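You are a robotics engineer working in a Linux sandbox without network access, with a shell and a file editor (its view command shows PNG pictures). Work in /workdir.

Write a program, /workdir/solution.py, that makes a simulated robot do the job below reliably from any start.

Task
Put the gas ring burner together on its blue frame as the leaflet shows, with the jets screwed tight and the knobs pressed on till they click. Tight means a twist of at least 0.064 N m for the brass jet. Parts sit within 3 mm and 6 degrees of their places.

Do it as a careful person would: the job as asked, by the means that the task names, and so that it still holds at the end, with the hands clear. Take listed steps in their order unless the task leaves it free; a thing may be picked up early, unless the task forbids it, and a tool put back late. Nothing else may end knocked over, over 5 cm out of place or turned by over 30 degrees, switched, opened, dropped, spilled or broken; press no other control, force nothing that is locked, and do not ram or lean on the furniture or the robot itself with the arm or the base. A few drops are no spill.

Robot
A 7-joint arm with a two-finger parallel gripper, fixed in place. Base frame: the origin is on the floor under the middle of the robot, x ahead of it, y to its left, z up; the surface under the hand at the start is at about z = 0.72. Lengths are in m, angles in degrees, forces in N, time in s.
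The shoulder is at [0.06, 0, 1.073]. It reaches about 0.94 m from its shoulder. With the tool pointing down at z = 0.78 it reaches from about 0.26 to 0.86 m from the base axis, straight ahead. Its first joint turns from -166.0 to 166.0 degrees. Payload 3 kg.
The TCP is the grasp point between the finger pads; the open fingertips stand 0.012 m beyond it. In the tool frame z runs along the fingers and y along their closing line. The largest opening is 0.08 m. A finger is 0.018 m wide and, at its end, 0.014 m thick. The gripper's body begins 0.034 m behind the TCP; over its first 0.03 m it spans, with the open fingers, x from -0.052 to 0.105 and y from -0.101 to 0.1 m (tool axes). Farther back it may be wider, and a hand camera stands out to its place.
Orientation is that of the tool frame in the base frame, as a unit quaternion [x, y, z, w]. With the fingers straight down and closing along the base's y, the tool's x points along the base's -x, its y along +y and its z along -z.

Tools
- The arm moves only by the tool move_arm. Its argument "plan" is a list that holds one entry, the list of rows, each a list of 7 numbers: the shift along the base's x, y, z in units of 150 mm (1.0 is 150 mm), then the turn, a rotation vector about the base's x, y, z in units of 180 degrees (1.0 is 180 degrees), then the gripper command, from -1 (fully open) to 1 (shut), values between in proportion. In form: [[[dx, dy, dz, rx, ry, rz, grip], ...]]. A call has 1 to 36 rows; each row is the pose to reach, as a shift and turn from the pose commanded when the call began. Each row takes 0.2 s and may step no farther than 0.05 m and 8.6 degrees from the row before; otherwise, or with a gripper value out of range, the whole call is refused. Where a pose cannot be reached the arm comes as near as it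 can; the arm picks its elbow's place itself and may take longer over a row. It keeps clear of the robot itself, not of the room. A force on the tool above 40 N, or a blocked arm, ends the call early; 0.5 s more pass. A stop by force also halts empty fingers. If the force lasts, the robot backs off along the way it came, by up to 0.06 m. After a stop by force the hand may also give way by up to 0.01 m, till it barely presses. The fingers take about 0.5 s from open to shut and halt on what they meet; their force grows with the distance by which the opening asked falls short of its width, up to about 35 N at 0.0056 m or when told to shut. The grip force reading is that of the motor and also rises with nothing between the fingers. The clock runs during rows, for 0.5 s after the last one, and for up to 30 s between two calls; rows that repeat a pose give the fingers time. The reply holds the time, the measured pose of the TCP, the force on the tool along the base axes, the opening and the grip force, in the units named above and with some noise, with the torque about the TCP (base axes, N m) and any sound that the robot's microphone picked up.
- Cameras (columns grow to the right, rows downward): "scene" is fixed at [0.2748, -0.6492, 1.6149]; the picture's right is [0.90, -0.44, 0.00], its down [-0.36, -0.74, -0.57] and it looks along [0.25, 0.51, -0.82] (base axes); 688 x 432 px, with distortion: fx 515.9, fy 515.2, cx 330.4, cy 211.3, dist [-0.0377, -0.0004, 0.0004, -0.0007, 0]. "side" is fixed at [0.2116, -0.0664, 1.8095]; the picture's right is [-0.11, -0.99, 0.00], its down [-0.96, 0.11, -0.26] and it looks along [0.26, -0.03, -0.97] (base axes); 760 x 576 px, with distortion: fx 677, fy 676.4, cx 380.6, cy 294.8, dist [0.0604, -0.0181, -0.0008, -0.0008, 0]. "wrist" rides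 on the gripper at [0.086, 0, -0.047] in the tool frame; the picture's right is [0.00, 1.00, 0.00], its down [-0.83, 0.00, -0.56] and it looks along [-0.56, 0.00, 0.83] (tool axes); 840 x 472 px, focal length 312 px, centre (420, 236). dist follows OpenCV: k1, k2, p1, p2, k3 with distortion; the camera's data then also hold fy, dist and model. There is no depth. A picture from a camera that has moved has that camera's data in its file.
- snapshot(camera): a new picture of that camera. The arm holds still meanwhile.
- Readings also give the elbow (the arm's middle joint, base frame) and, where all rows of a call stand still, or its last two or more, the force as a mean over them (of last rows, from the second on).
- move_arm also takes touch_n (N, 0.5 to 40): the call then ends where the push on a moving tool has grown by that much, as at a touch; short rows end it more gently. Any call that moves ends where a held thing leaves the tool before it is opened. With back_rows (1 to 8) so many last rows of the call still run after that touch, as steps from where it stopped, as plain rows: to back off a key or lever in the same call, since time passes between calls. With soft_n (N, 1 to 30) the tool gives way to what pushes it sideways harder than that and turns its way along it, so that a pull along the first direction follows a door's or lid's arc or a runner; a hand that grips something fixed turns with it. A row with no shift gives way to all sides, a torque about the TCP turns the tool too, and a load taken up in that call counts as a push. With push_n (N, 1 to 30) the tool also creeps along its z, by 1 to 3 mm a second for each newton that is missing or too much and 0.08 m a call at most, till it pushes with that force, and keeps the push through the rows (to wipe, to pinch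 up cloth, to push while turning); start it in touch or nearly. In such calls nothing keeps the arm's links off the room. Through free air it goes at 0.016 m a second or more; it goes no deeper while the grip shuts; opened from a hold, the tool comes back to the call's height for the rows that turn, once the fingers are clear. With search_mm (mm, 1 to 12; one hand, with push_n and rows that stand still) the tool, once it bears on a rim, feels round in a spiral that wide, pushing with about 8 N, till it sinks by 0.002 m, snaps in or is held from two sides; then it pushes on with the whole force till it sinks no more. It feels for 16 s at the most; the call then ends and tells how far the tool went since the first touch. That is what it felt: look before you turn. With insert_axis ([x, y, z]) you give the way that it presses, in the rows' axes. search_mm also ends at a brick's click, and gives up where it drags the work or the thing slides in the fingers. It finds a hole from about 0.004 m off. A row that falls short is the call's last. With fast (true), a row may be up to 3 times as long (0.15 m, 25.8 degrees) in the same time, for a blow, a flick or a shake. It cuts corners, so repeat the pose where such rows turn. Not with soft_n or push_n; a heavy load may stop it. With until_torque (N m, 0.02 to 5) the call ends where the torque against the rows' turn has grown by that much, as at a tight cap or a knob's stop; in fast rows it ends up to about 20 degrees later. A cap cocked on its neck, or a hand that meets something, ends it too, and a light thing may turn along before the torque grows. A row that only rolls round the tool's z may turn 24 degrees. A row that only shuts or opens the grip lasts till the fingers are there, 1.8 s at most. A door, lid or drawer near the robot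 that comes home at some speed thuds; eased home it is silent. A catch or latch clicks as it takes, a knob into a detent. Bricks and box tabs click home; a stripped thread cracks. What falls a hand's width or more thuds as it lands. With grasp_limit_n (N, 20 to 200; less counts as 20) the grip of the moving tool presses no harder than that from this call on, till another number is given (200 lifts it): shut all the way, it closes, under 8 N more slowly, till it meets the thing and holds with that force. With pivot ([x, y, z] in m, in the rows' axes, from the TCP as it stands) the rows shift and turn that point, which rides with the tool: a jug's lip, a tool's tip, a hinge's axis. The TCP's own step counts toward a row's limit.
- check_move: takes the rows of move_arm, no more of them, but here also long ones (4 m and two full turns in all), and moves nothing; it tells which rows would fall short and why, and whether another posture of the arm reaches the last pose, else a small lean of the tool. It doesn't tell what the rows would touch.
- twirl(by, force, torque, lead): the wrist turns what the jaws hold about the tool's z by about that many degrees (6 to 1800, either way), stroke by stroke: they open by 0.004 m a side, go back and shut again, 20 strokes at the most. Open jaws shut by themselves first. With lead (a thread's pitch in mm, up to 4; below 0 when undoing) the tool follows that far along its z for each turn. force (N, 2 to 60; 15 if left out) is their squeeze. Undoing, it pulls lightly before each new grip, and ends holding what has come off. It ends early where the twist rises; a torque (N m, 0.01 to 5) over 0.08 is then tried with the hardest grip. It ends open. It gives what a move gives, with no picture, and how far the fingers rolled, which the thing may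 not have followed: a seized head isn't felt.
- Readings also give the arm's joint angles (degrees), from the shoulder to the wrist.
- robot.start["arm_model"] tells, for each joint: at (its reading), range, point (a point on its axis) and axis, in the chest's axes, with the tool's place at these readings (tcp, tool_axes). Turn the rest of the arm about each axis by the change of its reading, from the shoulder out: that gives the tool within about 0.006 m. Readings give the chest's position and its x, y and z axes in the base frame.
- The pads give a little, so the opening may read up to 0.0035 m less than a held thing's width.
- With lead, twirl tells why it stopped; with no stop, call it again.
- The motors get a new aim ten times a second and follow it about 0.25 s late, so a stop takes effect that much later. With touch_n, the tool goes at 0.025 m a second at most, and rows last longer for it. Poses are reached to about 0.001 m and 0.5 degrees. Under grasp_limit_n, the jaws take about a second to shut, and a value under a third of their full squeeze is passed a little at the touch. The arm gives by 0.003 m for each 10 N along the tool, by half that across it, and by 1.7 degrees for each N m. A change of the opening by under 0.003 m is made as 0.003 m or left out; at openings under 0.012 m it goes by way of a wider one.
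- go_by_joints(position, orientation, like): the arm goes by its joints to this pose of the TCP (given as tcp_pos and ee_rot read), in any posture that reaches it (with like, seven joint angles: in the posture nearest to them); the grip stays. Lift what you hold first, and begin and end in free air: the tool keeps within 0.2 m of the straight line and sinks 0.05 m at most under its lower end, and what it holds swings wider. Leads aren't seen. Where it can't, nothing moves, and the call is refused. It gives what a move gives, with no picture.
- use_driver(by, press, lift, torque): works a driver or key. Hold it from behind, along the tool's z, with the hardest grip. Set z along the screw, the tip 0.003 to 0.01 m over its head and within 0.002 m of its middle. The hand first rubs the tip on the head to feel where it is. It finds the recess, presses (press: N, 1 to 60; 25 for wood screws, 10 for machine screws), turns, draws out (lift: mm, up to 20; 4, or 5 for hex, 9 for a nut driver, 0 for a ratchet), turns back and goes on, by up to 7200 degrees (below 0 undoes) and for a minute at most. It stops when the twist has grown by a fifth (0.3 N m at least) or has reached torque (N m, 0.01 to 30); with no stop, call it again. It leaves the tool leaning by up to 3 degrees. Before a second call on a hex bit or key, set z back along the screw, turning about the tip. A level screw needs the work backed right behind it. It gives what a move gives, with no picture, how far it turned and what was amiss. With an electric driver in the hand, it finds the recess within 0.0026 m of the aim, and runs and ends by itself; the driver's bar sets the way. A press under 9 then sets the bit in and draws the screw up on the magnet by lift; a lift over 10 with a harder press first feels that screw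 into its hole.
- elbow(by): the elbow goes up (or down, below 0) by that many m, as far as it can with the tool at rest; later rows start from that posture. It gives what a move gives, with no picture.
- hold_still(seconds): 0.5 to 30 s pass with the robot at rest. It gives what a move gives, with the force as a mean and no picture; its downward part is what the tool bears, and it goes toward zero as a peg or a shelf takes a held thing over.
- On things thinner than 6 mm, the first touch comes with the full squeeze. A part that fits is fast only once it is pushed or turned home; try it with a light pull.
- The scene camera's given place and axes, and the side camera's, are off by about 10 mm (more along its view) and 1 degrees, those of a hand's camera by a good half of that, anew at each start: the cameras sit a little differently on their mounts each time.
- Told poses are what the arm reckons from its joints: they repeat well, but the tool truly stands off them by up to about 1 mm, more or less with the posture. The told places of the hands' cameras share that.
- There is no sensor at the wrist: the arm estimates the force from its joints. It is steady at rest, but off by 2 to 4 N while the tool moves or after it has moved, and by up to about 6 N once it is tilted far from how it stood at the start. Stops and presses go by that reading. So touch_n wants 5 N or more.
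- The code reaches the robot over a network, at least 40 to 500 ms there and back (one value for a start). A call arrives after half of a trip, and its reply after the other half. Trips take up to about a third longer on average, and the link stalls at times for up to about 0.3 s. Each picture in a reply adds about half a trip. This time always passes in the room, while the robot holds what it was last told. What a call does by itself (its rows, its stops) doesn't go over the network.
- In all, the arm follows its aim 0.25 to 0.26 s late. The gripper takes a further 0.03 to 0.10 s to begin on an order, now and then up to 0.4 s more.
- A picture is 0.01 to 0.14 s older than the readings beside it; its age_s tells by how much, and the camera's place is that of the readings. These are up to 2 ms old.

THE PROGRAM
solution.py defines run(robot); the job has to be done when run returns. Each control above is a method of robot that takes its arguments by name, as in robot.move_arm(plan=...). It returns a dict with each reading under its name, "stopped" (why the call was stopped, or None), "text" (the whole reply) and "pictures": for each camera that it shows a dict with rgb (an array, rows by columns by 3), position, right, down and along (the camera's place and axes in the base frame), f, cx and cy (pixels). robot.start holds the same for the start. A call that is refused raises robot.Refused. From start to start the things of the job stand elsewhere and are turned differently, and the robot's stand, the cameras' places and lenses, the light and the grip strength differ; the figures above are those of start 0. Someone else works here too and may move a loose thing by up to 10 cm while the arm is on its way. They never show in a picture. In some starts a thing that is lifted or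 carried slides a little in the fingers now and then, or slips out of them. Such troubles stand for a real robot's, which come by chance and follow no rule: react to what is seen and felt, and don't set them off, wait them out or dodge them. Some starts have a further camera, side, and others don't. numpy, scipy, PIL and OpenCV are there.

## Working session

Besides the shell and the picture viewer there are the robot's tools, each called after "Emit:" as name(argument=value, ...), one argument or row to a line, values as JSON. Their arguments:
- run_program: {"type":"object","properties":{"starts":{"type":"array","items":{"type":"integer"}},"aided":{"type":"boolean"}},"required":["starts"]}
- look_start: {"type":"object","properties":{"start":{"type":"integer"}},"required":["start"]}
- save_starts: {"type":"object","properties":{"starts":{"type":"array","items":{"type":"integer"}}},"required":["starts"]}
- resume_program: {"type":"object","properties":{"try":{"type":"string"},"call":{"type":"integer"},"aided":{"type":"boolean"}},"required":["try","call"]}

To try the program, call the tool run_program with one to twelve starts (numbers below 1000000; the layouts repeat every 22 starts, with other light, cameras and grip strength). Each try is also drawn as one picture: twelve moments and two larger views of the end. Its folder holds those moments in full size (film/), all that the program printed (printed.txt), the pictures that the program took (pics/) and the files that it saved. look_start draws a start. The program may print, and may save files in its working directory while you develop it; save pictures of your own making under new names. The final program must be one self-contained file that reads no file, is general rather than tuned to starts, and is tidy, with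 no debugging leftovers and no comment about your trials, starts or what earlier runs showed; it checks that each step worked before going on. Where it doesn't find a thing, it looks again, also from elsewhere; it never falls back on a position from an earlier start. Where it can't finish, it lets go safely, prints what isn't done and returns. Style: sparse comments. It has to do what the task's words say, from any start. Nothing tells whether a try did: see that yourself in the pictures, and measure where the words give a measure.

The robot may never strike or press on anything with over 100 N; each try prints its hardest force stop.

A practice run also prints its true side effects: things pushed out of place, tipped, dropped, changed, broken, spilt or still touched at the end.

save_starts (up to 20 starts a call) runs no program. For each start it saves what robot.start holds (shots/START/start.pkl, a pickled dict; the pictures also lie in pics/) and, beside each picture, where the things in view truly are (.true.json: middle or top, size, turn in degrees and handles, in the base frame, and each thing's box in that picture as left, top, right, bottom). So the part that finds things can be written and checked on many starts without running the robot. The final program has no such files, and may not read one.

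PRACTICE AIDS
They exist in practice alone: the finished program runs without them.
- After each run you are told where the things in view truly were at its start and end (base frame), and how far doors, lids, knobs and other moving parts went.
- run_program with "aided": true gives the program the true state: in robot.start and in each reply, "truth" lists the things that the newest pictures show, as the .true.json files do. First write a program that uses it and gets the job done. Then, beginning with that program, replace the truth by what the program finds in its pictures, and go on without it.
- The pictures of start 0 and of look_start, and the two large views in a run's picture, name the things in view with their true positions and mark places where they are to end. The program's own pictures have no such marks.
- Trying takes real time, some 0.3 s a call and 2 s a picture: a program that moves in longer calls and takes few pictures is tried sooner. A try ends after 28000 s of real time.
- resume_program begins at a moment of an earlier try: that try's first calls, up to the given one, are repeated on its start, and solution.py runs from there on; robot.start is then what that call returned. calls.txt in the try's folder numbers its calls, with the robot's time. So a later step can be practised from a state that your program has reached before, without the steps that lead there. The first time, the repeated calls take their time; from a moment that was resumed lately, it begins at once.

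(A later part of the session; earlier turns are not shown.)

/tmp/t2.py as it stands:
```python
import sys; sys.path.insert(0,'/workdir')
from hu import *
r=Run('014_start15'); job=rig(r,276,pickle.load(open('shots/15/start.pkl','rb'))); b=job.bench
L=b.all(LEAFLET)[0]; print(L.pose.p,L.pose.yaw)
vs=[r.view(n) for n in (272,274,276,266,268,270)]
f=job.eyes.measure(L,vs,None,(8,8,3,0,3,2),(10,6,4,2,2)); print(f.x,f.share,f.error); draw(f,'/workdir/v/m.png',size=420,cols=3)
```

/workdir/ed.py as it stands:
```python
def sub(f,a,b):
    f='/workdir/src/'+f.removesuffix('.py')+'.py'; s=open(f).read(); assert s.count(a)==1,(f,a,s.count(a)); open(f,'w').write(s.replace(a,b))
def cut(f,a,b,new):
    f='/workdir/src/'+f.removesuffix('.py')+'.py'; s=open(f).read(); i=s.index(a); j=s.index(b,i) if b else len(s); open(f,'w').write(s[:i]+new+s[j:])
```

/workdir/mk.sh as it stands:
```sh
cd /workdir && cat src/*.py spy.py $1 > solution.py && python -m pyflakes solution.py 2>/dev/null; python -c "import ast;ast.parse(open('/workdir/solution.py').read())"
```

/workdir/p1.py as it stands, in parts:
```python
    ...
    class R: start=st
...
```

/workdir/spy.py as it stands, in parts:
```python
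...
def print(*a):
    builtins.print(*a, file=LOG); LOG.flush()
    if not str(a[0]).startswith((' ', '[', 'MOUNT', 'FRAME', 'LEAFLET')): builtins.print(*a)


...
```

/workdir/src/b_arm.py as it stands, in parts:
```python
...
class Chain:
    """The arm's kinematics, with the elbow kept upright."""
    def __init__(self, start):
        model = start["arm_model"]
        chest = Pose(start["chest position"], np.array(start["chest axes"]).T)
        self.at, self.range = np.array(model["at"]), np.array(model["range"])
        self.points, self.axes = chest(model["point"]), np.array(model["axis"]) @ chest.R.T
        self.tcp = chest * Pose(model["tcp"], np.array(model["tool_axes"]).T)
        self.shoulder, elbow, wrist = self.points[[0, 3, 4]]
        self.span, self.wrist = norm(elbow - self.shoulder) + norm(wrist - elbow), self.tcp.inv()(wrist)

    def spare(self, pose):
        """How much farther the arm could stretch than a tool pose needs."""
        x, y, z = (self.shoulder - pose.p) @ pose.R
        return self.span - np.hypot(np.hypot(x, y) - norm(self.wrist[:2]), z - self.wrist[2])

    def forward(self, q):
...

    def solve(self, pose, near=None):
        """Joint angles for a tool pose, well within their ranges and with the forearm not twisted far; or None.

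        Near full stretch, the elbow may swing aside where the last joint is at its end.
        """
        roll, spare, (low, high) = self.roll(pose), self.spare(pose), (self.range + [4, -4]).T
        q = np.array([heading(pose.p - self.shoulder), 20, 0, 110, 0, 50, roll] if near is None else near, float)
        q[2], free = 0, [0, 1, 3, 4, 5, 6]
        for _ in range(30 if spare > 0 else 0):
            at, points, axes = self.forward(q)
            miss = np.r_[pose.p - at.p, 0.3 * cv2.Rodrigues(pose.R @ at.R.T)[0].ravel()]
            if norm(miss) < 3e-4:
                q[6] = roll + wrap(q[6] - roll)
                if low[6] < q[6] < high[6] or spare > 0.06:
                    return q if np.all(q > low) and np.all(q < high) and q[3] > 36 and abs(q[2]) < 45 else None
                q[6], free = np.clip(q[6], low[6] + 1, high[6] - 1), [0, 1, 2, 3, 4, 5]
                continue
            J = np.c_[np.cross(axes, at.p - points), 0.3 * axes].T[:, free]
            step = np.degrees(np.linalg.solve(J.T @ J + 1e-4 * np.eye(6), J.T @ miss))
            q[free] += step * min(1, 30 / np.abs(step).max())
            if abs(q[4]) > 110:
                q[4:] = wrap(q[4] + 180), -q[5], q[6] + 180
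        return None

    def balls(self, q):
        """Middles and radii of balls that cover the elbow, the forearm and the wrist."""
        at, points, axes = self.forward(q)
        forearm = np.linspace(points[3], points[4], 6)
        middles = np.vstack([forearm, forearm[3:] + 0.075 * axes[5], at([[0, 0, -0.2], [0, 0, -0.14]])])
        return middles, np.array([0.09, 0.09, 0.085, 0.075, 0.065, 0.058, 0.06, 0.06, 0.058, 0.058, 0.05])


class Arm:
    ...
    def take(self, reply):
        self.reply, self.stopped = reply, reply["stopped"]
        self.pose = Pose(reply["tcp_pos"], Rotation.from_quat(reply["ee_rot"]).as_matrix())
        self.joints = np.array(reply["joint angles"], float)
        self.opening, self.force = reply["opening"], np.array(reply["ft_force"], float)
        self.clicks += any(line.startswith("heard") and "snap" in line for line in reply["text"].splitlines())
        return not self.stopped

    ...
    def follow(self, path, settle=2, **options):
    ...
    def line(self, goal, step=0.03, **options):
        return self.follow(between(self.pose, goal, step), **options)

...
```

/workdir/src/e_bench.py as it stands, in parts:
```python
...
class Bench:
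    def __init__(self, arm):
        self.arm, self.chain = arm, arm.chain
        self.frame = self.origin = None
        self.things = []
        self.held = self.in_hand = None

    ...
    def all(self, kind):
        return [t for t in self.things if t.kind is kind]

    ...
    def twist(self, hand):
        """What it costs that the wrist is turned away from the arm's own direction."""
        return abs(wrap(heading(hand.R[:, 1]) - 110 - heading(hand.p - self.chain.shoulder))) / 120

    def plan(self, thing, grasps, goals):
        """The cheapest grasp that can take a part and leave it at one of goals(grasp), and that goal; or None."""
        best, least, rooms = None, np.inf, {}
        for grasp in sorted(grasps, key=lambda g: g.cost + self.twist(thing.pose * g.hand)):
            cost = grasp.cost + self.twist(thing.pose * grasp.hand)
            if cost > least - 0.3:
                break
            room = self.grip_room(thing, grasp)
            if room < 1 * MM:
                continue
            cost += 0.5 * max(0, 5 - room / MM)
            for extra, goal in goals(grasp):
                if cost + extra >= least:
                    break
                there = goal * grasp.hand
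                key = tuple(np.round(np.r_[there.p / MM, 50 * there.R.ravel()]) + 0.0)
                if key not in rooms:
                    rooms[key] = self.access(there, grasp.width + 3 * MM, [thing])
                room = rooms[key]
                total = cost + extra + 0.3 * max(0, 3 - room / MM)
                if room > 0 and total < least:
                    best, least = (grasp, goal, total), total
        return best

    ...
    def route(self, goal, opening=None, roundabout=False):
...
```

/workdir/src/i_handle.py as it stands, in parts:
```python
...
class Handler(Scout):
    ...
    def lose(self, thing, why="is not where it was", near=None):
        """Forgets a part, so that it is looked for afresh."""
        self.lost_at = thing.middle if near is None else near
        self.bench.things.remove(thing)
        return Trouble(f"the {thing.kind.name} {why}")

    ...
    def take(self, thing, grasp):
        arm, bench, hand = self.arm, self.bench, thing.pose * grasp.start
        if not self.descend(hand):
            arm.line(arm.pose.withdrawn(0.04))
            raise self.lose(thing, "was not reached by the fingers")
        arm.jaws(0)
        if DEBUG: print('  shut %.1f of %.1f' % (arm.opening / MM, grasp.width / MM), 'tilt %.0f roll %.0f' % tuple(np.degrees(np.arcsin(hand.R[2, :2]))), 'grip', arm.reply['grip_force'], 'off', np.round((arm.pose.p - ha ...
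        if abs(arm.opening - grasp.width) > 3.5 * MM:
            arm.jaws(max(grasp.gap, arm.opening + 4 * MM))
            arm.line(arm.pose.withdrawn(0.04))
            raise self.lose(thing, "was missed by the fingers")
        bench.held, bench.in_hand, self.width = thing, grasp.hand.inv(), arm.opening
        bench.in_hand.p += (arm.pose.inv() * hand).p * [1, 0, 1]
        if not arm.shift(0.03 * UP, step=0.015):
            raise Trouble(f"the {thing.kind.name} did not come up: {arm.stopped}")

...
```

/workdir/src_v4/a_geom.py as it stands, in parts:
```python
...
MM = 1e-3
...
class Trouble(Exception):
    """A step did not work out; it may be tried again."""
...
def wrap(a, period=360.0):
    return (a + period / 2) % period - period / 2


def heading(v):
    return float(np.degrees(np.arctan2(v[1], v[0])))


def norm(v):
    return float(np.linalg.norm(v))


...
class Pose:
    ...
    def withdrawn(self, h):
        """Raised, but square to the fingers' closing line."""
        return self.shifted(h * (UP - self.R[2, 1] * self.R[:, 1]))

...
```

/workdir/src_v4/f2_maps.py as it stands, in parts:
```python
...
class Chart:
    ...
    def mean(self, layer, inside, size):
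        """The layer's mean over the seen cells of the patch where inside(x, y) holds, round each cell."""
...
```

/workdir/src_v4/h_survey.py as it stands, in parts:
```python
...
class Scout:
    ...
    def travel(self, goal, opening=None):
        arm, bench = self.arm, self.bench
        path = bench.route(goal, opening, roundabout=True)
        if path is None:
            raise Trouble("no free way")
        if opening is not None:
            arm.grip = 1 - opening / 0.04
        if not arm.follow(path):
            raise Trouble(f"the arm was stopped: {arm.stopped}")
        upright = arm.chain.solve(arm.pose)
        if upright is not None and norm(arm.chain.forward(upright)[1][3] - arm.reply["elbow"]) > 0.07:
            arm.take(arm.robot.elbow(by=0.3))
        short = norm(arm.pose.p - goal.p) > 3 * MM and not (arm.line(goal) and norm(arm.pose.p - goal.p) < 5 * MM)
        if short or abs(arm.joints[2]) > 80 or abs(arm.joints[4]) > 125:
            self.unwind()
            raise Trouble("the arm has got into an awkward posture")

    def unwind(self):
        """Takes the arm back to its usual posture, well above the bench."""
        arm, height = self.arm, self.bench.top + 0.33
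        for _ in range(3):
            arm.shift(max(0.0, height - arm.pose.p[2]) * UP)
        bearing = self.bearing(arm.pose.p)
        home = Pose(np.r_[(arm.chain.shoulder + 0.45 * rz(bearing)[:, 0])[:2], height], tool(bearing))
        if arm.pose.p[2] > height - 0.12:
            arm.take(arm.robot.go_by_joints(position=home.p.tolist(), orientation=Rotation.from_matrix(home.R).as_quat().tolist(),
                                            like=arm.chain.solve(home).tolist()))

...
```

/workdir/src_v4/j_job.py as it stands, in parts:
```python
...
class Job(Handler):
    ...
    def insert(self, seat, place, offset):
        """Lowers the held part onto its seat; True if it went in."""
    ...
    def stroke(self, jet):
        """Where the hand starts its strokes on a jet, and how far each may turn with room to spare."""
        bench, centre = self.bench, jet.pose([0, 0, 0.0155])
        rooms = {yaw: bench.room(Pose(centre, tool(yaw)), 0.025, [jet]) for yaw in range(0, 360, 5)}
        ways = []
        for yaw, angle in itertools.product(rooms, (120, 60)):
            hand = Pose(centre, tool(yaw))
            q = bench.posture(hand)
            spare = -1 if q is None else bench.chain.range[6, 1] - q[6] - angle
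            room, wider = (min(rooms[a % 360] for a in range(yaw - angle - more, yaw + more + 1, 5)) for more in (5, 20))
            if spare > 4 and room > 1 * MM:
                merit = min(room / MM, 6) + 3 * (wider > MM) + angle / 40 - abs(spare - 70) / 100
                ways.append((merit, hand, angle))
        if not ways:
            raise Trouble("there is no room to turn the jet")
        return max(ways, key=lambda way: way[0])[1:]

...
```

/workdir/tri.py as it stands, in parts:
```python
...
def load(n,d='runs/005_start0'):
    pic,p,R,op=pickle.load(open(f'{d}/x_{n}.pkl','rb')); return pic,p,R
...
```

```bash
cd /workdir && export OMP_NUM_THREADS=1 && (WHY=1 python p1.py 1 5 > /tmp/a1.txt &  WHY=1 python p1.py 6 8 > /tmp/a2.txt; wait; cat /tmp/a1.txt /tmp/a2.txt | grep -v '^    0.1' | cut -c1-260)
```

```text
stand from [ 0.     -0.063   0.0685] 0 [-13.5269  35.4759   0.     113.5683  -0.0089  30.9619  51.5093] to [-0.1462 -0.2422  0.0773] 30 [ -49.9428   33.7517    0.      132.4788  -58.9994  -20.5864 -155.9129] True
    0 [-14.  35.   0. 114.   1.  30.  46.] True 14
    0 [-16.  34.   0. 117.   2.  27.  27.] True 11
    0 [-17.  33.   0. 119.   4.  24.   9.] True 9
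    0 [-18.  33.   0. 121.   7.  21. -10.] True 7
    0 [-19.  32.   0. 123.  11.  18. -30.] True -4
    0 [-20.  31.   0. 124.  15.  15. -51.] True -4
    0 [-21.  31.   0. 126.  22.  12. -73.] True -3
    0 [-22.  31.   0. 127.  30.  10. -96.] True 3
    0 [ -22.   30.    0.  128.   39.    8. -122.] True 3
    0 [ -22.   30.    0.  128.   50.    7. -148.] True 0
    0 [ -23.   30.    0.  127.   61.    7. -175.] True 5
    0 [ -24.   30.    0.  127.   72.    7. -202.] True 14
    0 None False 26
    0 None False 27
    0 None False 27
    0 [ -50.   34.    0.  132.  -59.  -21. -156.] True 27
    0.2 [-14.  14.   0. 112.   0.  53.  46.] True 27
    0.2 [-16.  13.   0. 115.   1.  50.  28.] True 27
    0.2 [-17.  12.   0. 117.   2.  47.  11.] True 27
    0.2 [-19.  10.   0. 120.   4.  44.  -7.] True 27
    0.2 [-20.   9.   0. 122.   5.  42. -25.] True 27
    0.2 [-22.   8.   0. 124.   7.  39. -43.] True 27
    0.2 [-24.   6.   0. 126.   8.  36. -61.] True 27
    0.2 [-25.   5.   0. 128.  10.  34. -79.] True 27
    0.2 [-26.   4.   0. 130.  13.  31. -98.] True 27
    0.2 [ -28.    3.    0.  132.   15.   29. -116.] True 27
    0.2 [ -29.    2.    0.  134.   18.   26. -136.] True 27
    0.2 [ -30.    1.    0.  136.   22.   24. -155.] True 27
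    0.2 [ -31.    1.    0.  137.   25.   22. -175.] True 27
    0.2 [ -32.   -0.    0.  139.   30.   20. -195.] True 27
    0.2 None False 27
    0.2 None False 27
carry from [-0.1121 -0.2501  0.0467] 30 [ -47.2866   40.9606    0.      124.6284  -56.9929  -19.6958 -155.3103] to [-0.3287 -0.2755  0.0383] 16 [-53.5667  26.2663   0.     135.286   -0.5187  34.4512  -0.5779] True
    0 None False 26
    0 [ -50.   41.    0.  117.  -91.  -15. -105.] True 15
    0 None False 12
    0 None False 17
    0 [ -34.   32.    0.  128.   65.    7. -203.] True 22
    0 [ -36.   31.    0.  131.   53.    7. -179.] True 21
    0 [ -38.   30.    0.  133.   42.    9. -156.] True 21
    0 [ -41.   29.    0.  135.   31.   10. -133.] True 21
    0 [ -43.   28.    0.  136.   22.   13. -113.] True 21
    0 [-45.  28.   0. 136.  16.  15. -94.] True 21
    0 [-47.  27.   0. 136.  11.  18. -77.] True 20
    0 [-49.  27.   0. 136.   7.  22. -60.] True 20
    0 [-50.  27.   0. 136.   5.  25. -45.] True 19
    0 [-51.  26.   0. 136.   2.  28. -30.] True 18
    0 [-52.  26.   0. 136.   1.  31. -15.] True 18
    0 [-54.  26.   0. 135.  -1.  34.  -1.] True 18
    0.2 None False 27
    0.2 None False 27
    0.2 [ -37.    4.    0.  137.   28.   19. -196.] True 27
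    0.2 [ -39.    3.    0.  138.   23.   22. -178.] True 27
    0.2 [ -40.    2.    0.  138.   19.   25. -161.] True 27
    0.2 [ -42.    2.    0.  138.   15.   29. -145.] True 27
    0.2 [ -43.    1.    0.  138.   12.   32. -130.] True 27
    0.2 [ -45.    0.    0.  138.   10.   36. -114.] True 27
    0.2 [ -46.   -0.    0.  137.    8.   39. -100.] True 27
    0.2 [-47.  -0.   0. 137.   6.  42. -85.] True 27
    0.2 [-48.  -1.   0. 137.   5.  46. -71.] True 27
    0.2 [-49.  -1.   0. 136.   3.  49. -57.] True 27
    0.2 [-50.  -1.   0. 136.   2.  52. -42.] True 27
    0.2 [-51.  -1.   0. 135.   1.  56. -28.] True 27
    0.2 [-53.  -1.   0. 135.   0.  59. -15.] True 27
    0.2 [-54.  -0.   0. 134.  -0.  62.  -1.] True 27
1 30s up45>-20 je/120 up-20>48[2] je/60 mv30>16!NOWAY-stand!NOWAY-carry up-25>48 je/120 sl sl sl ri he cr cr su su su su(10) kn kn
stand from [-0.0686  0.0686  0.154 ] 0 [  -1.2778   14.028     0.      133.2537   -0.0028   32.7254 -136.2591] to [ 0.0675 -0.3205  0.149 ] 0 [ -54.1804   62.1333   39.5251   62.3677  -37.6192   67.2129 -204.    ] True
    0 [  -3.   16.    0.  130.   -0.   34. -141.] True 27
    0 [  -9.   22.    0.  120.   -0.   38. -157.] True 27
    0 [ -14.   29.    0.  109.   -0.   42. -172.] True 27
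    0 [ -20.   36.    0.   97.   -0.   47. -188.] True 27
    0 [ -26.   44.    0.   83.   -0.   53. -203.] True 27
    0 [ -54.   62.   40.   62.  -38.   67. -204.] True 27
    0.2 [  -3.   -2.    0.  120.   -0.   62. -141.] True 27
    0.2 [  -9.    6.    0.  111.   -0.   63. -157.] True 27
    0.2 [ -14.   14.    0.  100.   -0.   66. -172.] True 27
    0.2 [ -20.   23.    0.   87.   -0.   70. -188.] True 27
    0.2 [ -26.   33.    0.   71.   -0.   76. -203.] True 27
    0.2 None False 27
5 19s mv0>0 up45>-20 je/120 up35>-28 je/120 mv0>0 up45>-24 je/120 sl sl sl ri he(-10) cr cr su su su su!NOWAY-stand kn(-10) kn
carry from [-0.0571  0.517   0.0489] -30 [  38.21     46.4849    0.       99.3641   59.6443   27.0697 -104.369 ] to [-0.1314  0.0384  0.0772] -30 None False
    0 [  37.   45.    0.  101.   60.   25. -102.] True 27
    0 [ 35.  43.   0. 107.  60.  20. -95.] True 27
    0 [ 33.  40.   0. 111.  61.  15. -87.] True 27
    0 [ 30.  38.   0. 116.  61.  10. -79.] True 27
    0 [ 28.  36.   0. 120.  61.   5. -71.] True 27
    0 None False 27
    0 [ 16.  31.   0. 135.   8.  -8.  -6.] True 25
    0 None False -3
    0 [ 21.  31.   0. 133.  75. -13. -47.] True 4
    0 None False 6
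    0 None False 8
    0 None False 14
    0.2 [ 35.  23.   0. 108.  39.  37. -80.] True 27
    0.2 [ 32.  19.   0. 113.  36.  33. -70.] True 27
    0.2 [ 29.  16.   0. 119.  31.  29. -58.] True 27
    0.2 [ 26.  12.   0. 124.  25.  26. -45.] True 27
    0.2 [ 22.   9.   0. 129.  18.  23. -31.] True 27
    0.2 [ 19.   5.   0. 134.   9.  20. -16.] True 27
    0.2 [ 14.   2.   0. 138.  -1.  19.   1.] True 27
    0.2 [ 10.  -1.   0. 142. -13.  19.  19.] True 27
    0.2 [  6.  -5.   0. 145. -23.  19.  36.] True 27
    0.2 [  2.  -8.   0. 148. -33.  21.  52.] True 27
    0.2 [ -1. -11.   0. 150. -41.  23.  67.] True 27
    0.2 [ -4. -15.   0. 153. -47.  26.  81.] True 27
6 16s mv0>0 up45>-24 je/120 up-20>48[2] je/120 mv0>8[3] up-25>48 je/120 sl sl sl ri he cr cr su su su su!via-stand kn kn(-30)!NOWAY-carry
stand from [-0.     -0.063   0.0685] 0 [-22.3944  39.3573   0.     106.0204  -0.0089  34.6167 -72.3892] to [-0.0875 -0.2389  0.0704] 40 [ -45.8725   44.3567    0.      120.0084  -24.2803  -25.2641 -170.1033] True
    0 [-23.  39.   0. 107.   1.  32. -78.] True 14
    0 [-25.  38.   0. 110.   3.  25. -93.] True 22
    0 [ -27.   38.    0.  113.    6.   18. -111.] True 27
    0 [ -28.   38.    0.  115.   13.   11. -131.] True 27
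    0 [ -29.   38.    0.  116.   28.    5. -158.] True 25
    0 [ -28.   40.    0.  114.   56.    2. -198.] True 25
    0 None False 27
    0 [ -45.   43.    0.  119.  -32.  -18. -149.] True 27
    0 [ -46.   44.    0.  120.  -24.  -25. -170.] True 27
    0.2 [-23.  19.   0. 105.   0.  54. -77.] True 27
    0.2 [-25.  18.   0. 109.   2.  47. -92.] True 27
    0.2 [ -28.   16.    0.  113.    3.   40. -108.] True 27
    0.2 [ -30.   15.    0.  116.    5.   33. -124.] True 27
    0.2 [ -32.   14.    0.  119.    8.   26. -140.] True 27
    0.2 [ -33.   14.    0.  122.   13.   19. -158.] True 27
    0.2 [ -34.   14.    0.  124.   20.   13. -179.] True 27
    0.2 None False 27
    0.2 None False 27
8 24s up-25>48 je/120 up-25>48 je/120 up40>-28!NOWAY-stand je/120 sl sl sl ri he cr cr su su su su(20) kn kn
```

```bash
cd /workdir && export OMP_NUM_THREADS=1 && cat > /tmp/e.py <<'E'
import sys; sys.path.insert(0,'/workdir')
from ed import *
sub('b_arm','''        """Joint angles for a tool pose, well within their ranges and with the forearm not twisted far; or None.

        Near full stretch, the elbow may swing aside where the last joint is at its end.
        """
        roll, spare, (low, high) = self.roll(pose), self.spare(pose), (self.range + [4, -4]).T
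''','''        """Joint angles for a tool pose, or None. The elbow swings aside only where the last joint is at its end."""
        roll, low, high = self.roll(pose), self.low, self.high
''')
sub('b_arm','''range(30 if spare > 0 else 0)''','''range(30 if self.spare(pose) > 0 else 0)''')
sub('b_arm','''                if low[6] < q[6] < high[6] or spare > 0.06:
                    return q if np.all(q > low) and np.all(q < high) and q[3] > 36 and abs(q[2]) < 45 else None
''','''                if low[6] < q[6] < high[6]:
                    return q if np.all(q > low) and np.all(q < high) else None
''')
sub('b_arm','''        self.shoulder, elbow, wrist''','''        # Neither the elbow nor the wrist may come straight, lest the arm wind itself up.
        self.low = np.maximum(self.range[:, 0] + 4, [-360, -360, -45, 36, -360, 7, -360])
        self.high = np.minimum(self.range[:, 1] - 4, [360, 360, 45, 360, 360, 360, 360])
        self.shoulder, elbow, wrist''')
sub('e_bench','''        """What it costs that the wrist is turned away from the arm's own direction."""
        return abs(wrap(heading(hand.R[:, 1]) - 110 - heading(hand.p - self.chain.shoulder))) / 120
''','''        """What it costs that the wrist is turned far."""
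        roll = self.chain.roll(hand)
        return abs(roll + 20) / 120 + max(0.0, abs(roll - self.chain.range[6].mean()) - 150) / 10

    def ill_luck(self, hand):
        """What it costs that something has gone wrong with the hand about so."""
        return 1.5 * sum(norm(p.p - hand.p) < 0.12 and norm(p.R - hand.R) < 0.5 for p in self.mishaps)
''')
sub('e_bench','''        self.things = []
''','''        self.things, self.mishaps = [], []
''')
sub('e_bench','''            cost += 0.5 * max(0, 5 - room / MM)
''','''            cost += 0.5 * max(0, 5 - room / MM) + self.ill_luck(thing.pose * grasp.start)
''')
sub('e_bench','''total = cost + extra + 0.3 * max(0, 3 - room / MM)''','''total = cost + extra + 0.3 * max(0, 3 - room / MM) + self.ill_luck(there)''')
cut('h_survey','''        path = bench.route(goal, opening, roundabout=True)''','''    def unwind''','''        path = bench.route(goal, opening, roundabout=True)
        if path is None:
            raise self.mishap(goal, "there is no free way")
        if opening is not None:
            arm.grip = 1 - opening / 0.04
        if not arm.follow(path):
            raise self.mishap(goal, f"the arm was stopped: {arm.stopped}")
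        usual = arm.chain.solve(arm.pose)
        if usual is not None and not usual[2] and norm(arm.chain.forward(usual)[1][3] - arm.reply["elbow"]) > 0.07:
            arm.take(arm.robot.elbow(by=0.3))
        short = norm(arm.pose.p - goal.p) > 3 * MM and not (arm.line(goal) and norm(arm.pose.p - goal.p) < 5 * MM)
        if short or abs(arm.joints[2]) > 85 or abs(arm.joints[4]) > 125:
            self.unwind()
            raise self.mishap(goal, "the arm has got into an awkward posture")

    def mishap(self, hand, why):
        self.bench.mishaps.append(hand)
        return Trouble(why)

''')
sub('i_handle','''            arm.line(arm.pose.withdrawn(0.04))
            raise self.lose(thing, "was not reached by the fingers")''','''            arm.line(arm.pose.withdrawn(0.04))
            bench.mishaps.append(hand)
            raise self.lose(thing, "was not reached by the fingers")''')
sub('i_handle','''            arm.line(arm.pose.withdrawn(0.04))
            raise self.lose(thing, "was missed by the fingers")''','''            arm.line(arm.pose.withdrawn(0.04))
            bench.mishaps.append(hand)
            raise self.lose(thing, "was missed by the fingers")''')
sub('j_job','''spare = -1 if q is None else''','''spare = -1 if q is None or q[2] else''')
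E
python /tmp/e.py; sh mk.sh; (WHY=1 python p1.py 0 1 2 3 4 5 6 7 8 9 10 > /tmp/a1.txt &  WHY=1 python p1.py 11 12 13 14 15 16 17 18 19 20 21 > /tmp/a2.txt; wait; cat /tmp/a1.txt /tmp/a2.txt | grep -v '^    0' | cut -c1-260)
```

```text
0 16s mv0>0 mv0>0 up45>-28 je/120 up45>-24 je/120 up-25>48 je/120 sl(10) sl sl ri he cr cr su su su su kn(-10) kn(-10)
1 25s up45>-24 je/120 up-20>48[2] je/60 mv-10>-12[4] up-25>48 je/120 sl sl sl ri he cr cr su su su su kn(-10) kn
2 4s up-25>48 mv10>10 mv10>10 mv10>10 mv10>10 mv10>10 mv10>10 mv10>10 mv10>10 mv10>10 LOOP
3 14s mv10>10 up-25>48 je/120 up-20>48 je/60 mv-10>-10[3] up-25>48 je/120 sl sl sl ri he(10) cr cr su su su su(10) kn(-10) kn
4 19s mv10>12 up-25>48 je/120 mv0>0 up-25>48 je/120 mv-10>-12 up-25>48 je/120 sl(10) sl(10) sl ri he cr(30) cr su su su su kn(-10) kn
5 5s mv10>8 up-25>48 mv10>10 mv10>10 mv10>10 mv10>10 mv10>10 mv10>10 mv10>10 mv10>10 LOOP
6 16s mv10>8 up45>-24 je/120 up-20>48[2] je/120 mv0>8[3] up-25>48 je/120 sl(10) sl sl ri he cr cr su su su su kn kn(-30)
7 15s up-20>48[2] je/120 mv0>0 up-25>48 je/60 up-25>48 je/120 sl sl SU:mv0>0 mv*40>40[4] sl ri he cr(-30) cr su su su su kn(-10) kn(-10)
8 18s mv0>0 up-25>48 je/120 up-25>48 je/120 mv-10>-8[4] up-25>48 je/120 sl sl sl ri he cr cr su su su su(-10) kn kn
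9 32s up35>-28 je/120 mv10>8[3] up35>-28 je/60 SU:mv0>0 SU:mv0>0 mv30>32[1] mv0>0 up-25>48 je/120 sl sl mv*35>35[4] sl ri he(10) cr(10) cr su su su su kn(-10) kn
10 18s mv20>20[2] mv0>0 up-25>48 je/120 up-25>48 je/120 mv10>10 up45>-24 je/120 sl(10) sl sl ri he(10) cr cr su su su su kn(-10) kn
down from [-0.269   0.1157  0.0863] -10 [  -1.9108    5.6818    0.      164.2499   66.5033    7.9531 -112.7803] to [-0.2604  0.1243  0.0424] -10 None False
11 13s up-25>48 je/120 up-25>48 je/120 mv0>0 up-25>48 je/120 sl sl sl(-10) ri he cr cr su su su(-10) su(-10) kn(-10)!NOWAY-down kn
12 17s mv10>12 mv10>40 up-25>48 je/120 up-25>48 je/60 up-25>48 je/120 sl(10) sl sl ri he cr(-10) cr su su su su kn(-20) kn
13 13s up45>-24 mv10>10 je/120 mv10>10 up-25>48 mv10>10 je/120 up-25>48 je/120 sl(10) sl sl ri unseen cr(-10) cr su su su su kn kn
14 24s up-20>48[2] je/120 mvSWEEP0>0[3] up-25>48 je/60 mvSWEEP30>32[3] up-25>48 je/120 sl sl(-10) SU:mv0>0 sl(20) ri he cr cr su su su su kn(-10) kn
15 18s mv10>10[4] up45>-24 mv10>10 je/120 mv10>10 up-25>48 mv10>10 je/60 up-25>48 je/120 sl sl sl(-10) ri he cr cr su su su su kn kn
16 14s up45>-24 je/120 up-25>48 je/60 mv-25>-24[3] up-25>48 je/120 sl sl sl ri he(10) cr cr su su su su kn(-30) kn
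17 17s mv0>0 up-25>48 je/120 up-25>48 je/60 mv0>0 up40>-24 je/120 sl(10) sl sl ri he(10) cr(-10) cr su su su su kn kn
18 20s up-25>48 je/120 up-25>48 je/60 mvSWEEP-5>-4[4] up-25>48 je/120 sl(10) sl sl ri he cr(42) cr su su su su kn(-10) kn
19 17s mv0>0 up-25>48 je/120 up-25>48 je/60 mvSWEEP15>0[2] up-25>48 je/120 sl sl sl ri he cr cr su su su su(-20) kn(-10) kn
20 20s mv10>10 mv0>0 up45>-24 je/120 up-25>48 je/60 up-25>48 je/120 sl(10) sl sl ri he cr cr su su su su kn(-10) kn(-10)
21 7s mv0>0 up-25>48 mv10>10 mv10>10 mv10>10 mv10>10 mv10>10 mv10>10 mv10>10 mv10>10 LOOP
```

```bash
cd /workdir && export OMP_NUM_THREADS=1 && cat t2.py; cat > /tmp/e.py <<'E'
import sys; sys.path.insert(0,'/workdir')
from ed import *
cut('b_arm','''    def solve(self''','''    def balls''','''    def solve(self, pose, near=None):
        """Joint angles for a tool pose, with the elbow high and the forearm little twisted; or None."""
        roll = self.roll(pose)
        q = np.array([heading(pose.p - self.shoulder), 20, 0, 110, 0, 50, roll] if near is None else near, float)
        for _ in range(30 if self.spare(pose) > 0 else 0):
            at, points, axes = self.forward(q)
            miss = np.r_[pose.p - at.p, 0.3 * cv2.Rodrigues(pose.R @ at.R.T)[0].ravel()]
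            u, s, vt = np.linalg.svd(np.c_[np.cross(axes, at.p - points), 0.3 * axes].T)
            excess = q - np.clip(q, [-360, -360, 0, 0, 0, -360, self.low[6] + 3], [360, 360, 0, 360, 0, 360, self.high[6] - 3])
            pull = vt[6] * [0, 0, 1, 0, 0.4, 0, 40 * (excess[6] != 0)]
            drift = -vt[6] * (pull @ excess) / (pull @ vt[6] + 0.05)
            if norm(miss) < 3e-4 and norm(drift) < 3:
                break
            step = np.degrees(s / (s * s + 1e-4) * (miss @ u) @ vt[:6]) + drift * (norm(miss) < 0.02)
            q += step * min(1, 25 / np.abs(step).max())
        else:
            return None
        return q if np.all(q > self.low) and np.all(q < self.high) else None

''')
cut('b_arm','''        # Neither the elbow''','''        self.shoulder, elbow''','''        self.low = np.maximum(self.range[:, 0] + 4, [-360, -360, -45, 36, -95, -20, -360])
        self.high = np.minimum(self.range[:, 1] - 4, [360, 360, 45, 360, 95, 360, 360])
''')
sub('h_survey','not usual[2] and','abs(usual[2]) < 8 and')
sub('j_job','''q is None or q[2] else''','''q is None or abs(q[2]) > 5 else''')
E
python /tmp/e.py; sh mk.sh; cat > t13.py <<'E'
from p1 import *
import re
rows=[]; t0=time.time(); n=0
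for s in range(22,33):
    ch=Chain(pickle.load(open(f'shots/{s}/start.pkl','rb')))
    last=None
    for l in open(f'runs/018_start{s}/texts.txt'):
        m=re.search(r'tcp_pos: (\[.*?\]).*?ee_rot: (\[.*?\]).*?joint angles: (\[.*?\])',l)
        if not m: continue
        p,e,j=[np.array(eval(x)) for x in m.groups()]
        if last is not None and np.abs(j-last).max()<8: continue
        last=j; pose=Pose(p,Rotation.from_quat(e).as_matrix()); q=ch.solve(pose); n+=1
        rows.append((s,j,q,ch.spare(pose)))
print(n,(time.time()-t0)/n,'unsolved',sum(r[2] is None for r in rows))
for r in [r for r in rows if r[2] is None][:25]: print(r[0],r[1],'%.3f'%r[3])
d=np.array([np.abs(r[1]-r[2]) for r in rows if r[2] is not None]); print(np.percentile(d,[50,90,99,100],axis=0).round())
for r in sorted([r for r in rows if r[2] is not None],key=lambda r:-abs(r[1][4]-r[2][4]))[:25]: print(r[0],r[1].round(),r[2].round())
E
python t13.py
```

```text
import re,glob,numpy as np
for d in sorted(glob.glob('runs/01[3-8]_start*')):
    try: q=np.array([eval(m) for m in re.findall(r'joint angles: (\[[^\]]*\])',open(d+'/texts.txt').read())])
    except Exception: continue
    if len(q): print(d[5:],'q3 %.0f q5 %.0f q6min %.0f q2max %.0f'%(abs(q[:,2]).max(),abs(q[:,4]).max(),q[:,5].min(),q[:,1].max()),'n(q6<20)',(q[:,5]<20).sum())
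2702 0.0011263839586146403 unsolved 18
23 [ 32.8  29.    1.5 154.1   1.4 -22.9  -1.6] 0.395
25 [  5.9  29.1  16.8 154.1  21.4 -23.7 -20.3] 0.400
25 [ 24.8  28.2  -7.7 154.7  -8.6 -22.9   9.3] 0.399
26 [-46.6  24.   13.9 154.2  14.5 -23.3 -14.4] 0.398
26 [-43.8  33.4  11.3 146.   15.2 -25.2 -15.3] 0.354
26 [-44.2  34.5   9.5 143.4  13.6 -22.4 -13.7] 0.339
27 [-68.8  31.5  25.3 153.4  30.3 -26.2 -30.5] 0.402
27 [-62.9  39.1  16.6 136.   24.1 -24.3 -26.3] 0.306
27 [-58.   34.3  10.9 143.9  15.2 -22.8 -15.8] 0.343
28 [-56.6  34.9  19.7 145.2  26.8 -25.4 -27.8] 0.356
30 [-53.2  24.4 -10.9 152.1 -13.9 -21.8  12.9] 0.386
30 [-52.5  33.7 -10.5 144.1 -11.5 -23.1  14. ] 0.343
30 [ -26.1   49.   -26.2  114.2  -48.   -32.5 -134.4] 0.231
30 [ -33.4   55.3  -17.5  102.   -49.7  -26.  -134.3] 0.179
31 [-26.5  80.9  -3.7  34.3  -0.3  74.3 -22.4] 0.001
32 [-20.5  14.2  -0.9 159.  123.3  46.2   7.3] 0.477
32 [-16.6  26.2   1.7 149.4 131.7  46.5   3.5] 0.420
32 [ 35.3  41.1 -26.8 133.2 -38.6 -25.3  43.3] 0.304
[[ 11.   1.  11.   0.  10.   1.   6.]
 [ 24.   2.  25.   1.  21.   2.  14.]
 [ 44.   8.  41.   3.  52.   7.  40.]
 [ 81.  81.  92.  27. 137.  53. 294.]]
23 [ -69.   39.   26.  112. -161.   -8.  -58.] [ -66.   34.   21.  139.  -24.  -17. -194.]
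23 [-118.   99.   87.  128.  -94.   76. -209.] [-42.  17.   9. 133.  33.  23.  78.]
23 [-118.   98.   87.  127.  -93.   76. -209.] [-42.  18.   8. 133.  33.  24.  78.]
23 [-118.   99.   88.  126.  -93.   76. -209.] [-43.  18.   8. 132.  33.  25.  79.]
23 [-119.   99.   87.  124.  -90.   74. -209.] [-46.  20.   8. 129.  35.  28.  79.]
23 [-118.   90.   84.  128.  -89.   68. -208.] [-42.  18.   9. 133.  32.  23.  79.]
23 [-118.   89.   84.  127.  -87.   68. -209.] [-43.  18.   8. 132.  33.  25.  79.]
23 [-118.   90.   84.  126.  -87.   68. -209.] [-43.  18.   8. 131.  33.  26.  79.]
23 [-117.   84.   83.  128.  -86.   64. -209.] [-42.  17.   8. 133.  33.  23.  79.]
28 [ -17.   26.   17.  138.   92.    4. -124.] [-42.  29.  26. 150. -19. -11. -31.]
23 [-118.   86.   94.  128.  -80.   73. -209.] [-37.   7.   2. 133.  27.  33.  85.]
28 [ -15.   21.   16.  142.   81.    5. -111.] [-47.  25.  32. 151. -17.  -7. -33.]
31 [-107.   41.   46.  150.   -0.   -5.  -84.] [ -56.   25.    8.  140.   88.   21. -148.]
31 [-107.   40.   46.  150.    0.   -4.  -84.] [ -57.   25.    9.  141.   87.   21. -147.]
32 [ -32.   29.   54.  162.   65.  -18. -109.] [ -7.  19.  12. 169. -19. -14. -37.]
22 [-77.  27.  61. 150. -40.  15. -34.] [ -7.  10.   7. 149.  43.  15. -95.]
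22 [-81.  25.  62. 152. -36.  13. -38.] [ -9.   9.   6. 151.  46.  16. -97.]
28 [-54.  25.  60. 150. -32.  14. -40.] [ 13.  10.   7. 149.  42.  17. -94.]
24 [-67.  24.  55. 148. -24.  13. -45.] [ -9.  12.   8. 146.  39.  17. -92.]
30 [ -54.   39.    5.  107.  -71.  -11. -127.] [ -55.   37.   14.  117.   -9.  -12. -187.]
26 [-49.  25.  52. 145. -25.  15. -44.] [  5.  14.   9. 144.  36.  17. -88.]
32 [-101.   31.   51.  153.   29.  -16.  -69.] [-85.  26.  23. 153. -32. -16. -15.]
31 [-69.  22.  53. 148. -19.  13. -49.] [-13.  12.   8. 146.  40.  16. -92.]
32 [-25.  23.  43. 167.  38. -14. -83.] [ -7.  19.  12. 169. -19. -14. -37.]
27 [-48.  25.  51. 144. -22.  15. -47.] [  3.  15.   9. 142.  35.  17. -88.]
```

```bash
cd /workdir && export OMP_NUM_THREADS=1 && cat > dr.sh <<'E'
cd /workdir; export OMP_NUM_THREADS=1
(WHY=1 python p1.py 0 1 2 3 4 5 6 7 8 9 10 > /tmp/a1.txt 2>&1 &  WHY=1 python p1.py 11 12 13 14 15 16 17 18 19 20 21 > /tmp/a2.txt 2>&1; wait; cat /tmp/a1.txt /tmp/a2.txt | grep -v '^    0' | cut -c1-260)
E
sh dr.sh
```

```text
0 15s mv0>0 mv0>0 up45>-24 je/120 up45>-24 je/120 up-25>48 je/120 sl sl sl ri he cr cr su su su su kn kn
1 18s up45>-20 je/120 up-20>48[2] je/60 mv-10>-20[1] up-25>48 je/120 sl sl sl ri he cr cr su su su su kn kn
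2 12s up-25>48 je/120 up-25>48 je/120 up-25>48 je/120 sl sl sl ri he cr cr su su su su(-10) kn kn
3 17s mv-10>-12 up40>-28 je/120 up-20>48 je/60 up-20>48 je/120 sl sl sl ri he cr cr su su su su(-10) kn kn
4 14s mv0>0 up-20>48 je/120 up-25>48 je/120 mv-10>-12 up45>-20 je/120 sl sl sl ri he cr(30) cr su su su su kn kn
5 19s mv0>0 up-25>48 je/120 up35>-28 je/120 mv0>0 up45>-20 je/120 sl sl sl ri he(-10) cr cr su su su su kn(-10) kn
6 15s mv0>0 up45>-20 je/120 up-20>48[2] je/120 mv0>8[3] up-25>48 je/120 sl sl sl ri he cr cr su su su su kn kn(-20)
7 17s up-20>48[2] je/120 mv0>0 up-25>48 je/60 up-25>48 je/120 sl sl SU:mv0>0 mv*40>40[3] sl ri he cr(-30) cr su su su su kn kn
8 18s up-25>48 je/120 up-25>48 je/120 mv-5>-4[4] up-25>48 je/120 sl sl sl ri he cr cr su su su su(-10) kn kn
9 33s up35>-28 je/120 mv10>8[3] up35>-28 je/60 SU:mv0>0 SU:mv0>0 mv30>32[1] mv0>0 up-25>48 je/120 sl sl mv*35>35[4] sl ri he cr cr su su su su kn kn
10 13s mv0>-20 up-20>48 je/120 up-25>48 je/120 mv20>20 up-20>48 je/120 sl sl sl ri he cr cr su su su su kn kn
11 17s up-25>48 je/120 up-25>48 je/120 mv0>0 up45>-20 je/120 sl sl sl(-10) ri he cr cr su su su(-10) su(-10) kn kn
12 21s mv0>0 mv0>32 up-25>48 je/120 up-20>48 je/60 up-20>48 je/120 sl sl sl ri he cr(-10) cr su su su su kn(-20) kn
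13 21s up45>-28 je/120 mv0>0 up45>-28 je/120 up-25>48 je/120 sl sl sl ri unseen cr(-10) cr su su su su kn kn
14 25s up-20>48[2] je/120 mvSWEEP0>0[3] up-25>48 je/60 mvSWEEP30>32[3] up-25>48 je/120 sl sl(-10) SU:mv0>0 sl(20) ri he cr cr su su su su kn kn
15 27s mv0>0 up45>-20 je/120 mv0>0 up-25>48 je/60 up-20>48 je/120 sl sl sl(-10) ri he cr cr su su su su kn kn
16 15s up45>-20 je/120 up-25>48 je/60 mv-25>-24[3] up-20>48 je/120 sl sl sl ri he cr cr su su su su kn(-10) kn
17 19s mv0>0 up-25>48 je/120 up-20>48 je/60 mv0>0 up40>-24 je/120 sl sl sl ri he cr(-10) cr su su su su kn kn
18 20s up40>-24 je/120 up-25>48 je/60 mvSWEEP-5>-4[4] up-25>48 je/120 sl sl sl ri he cr(42) cr su su su su kn kn
19 13s up-25>48 je/120 up-25>48 je/60 mvSWEEP20>8[3] up-25>48 je/120 sl sl sl ri he cr cr su su su su(-20) kn kn
20 15s mv0>0 mv0>0 up-20>48 je/120 up-25>48 je/60 up-25>48 je/120 sl sl sl ri he cr cr su su su su kn kn
21 23s mv0>0 up45>-28 je/120 up-20>48[2] je/120 mv-10>-20 up-20>48 je/120 sl sl sl ri he cr(-10) cr(-10) su su su(-10) su(-10) kn kn
```

```bash
cd /workdir && sh mk.sh && cat sm.sh
```

```text
# compact story of a run
for d in "$@"; do d=$(ls -d /workdir/runs/$d* | head -1); echo "== $d"; grep -E "^(INJ|Try|  hunted|  gone|MOVED|Not|The b)|shut.*tilt -?[1-9][0-9]" $d/log.txt | sed -E 's/ +/ /g; s/Trying again:/!/; s/ grip .*//; s/INJECTED drop of/DROP/; s/ hunted//; s/ n [0-9]+//' | grep -v '! dropped' | cut -c1-140; done
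```

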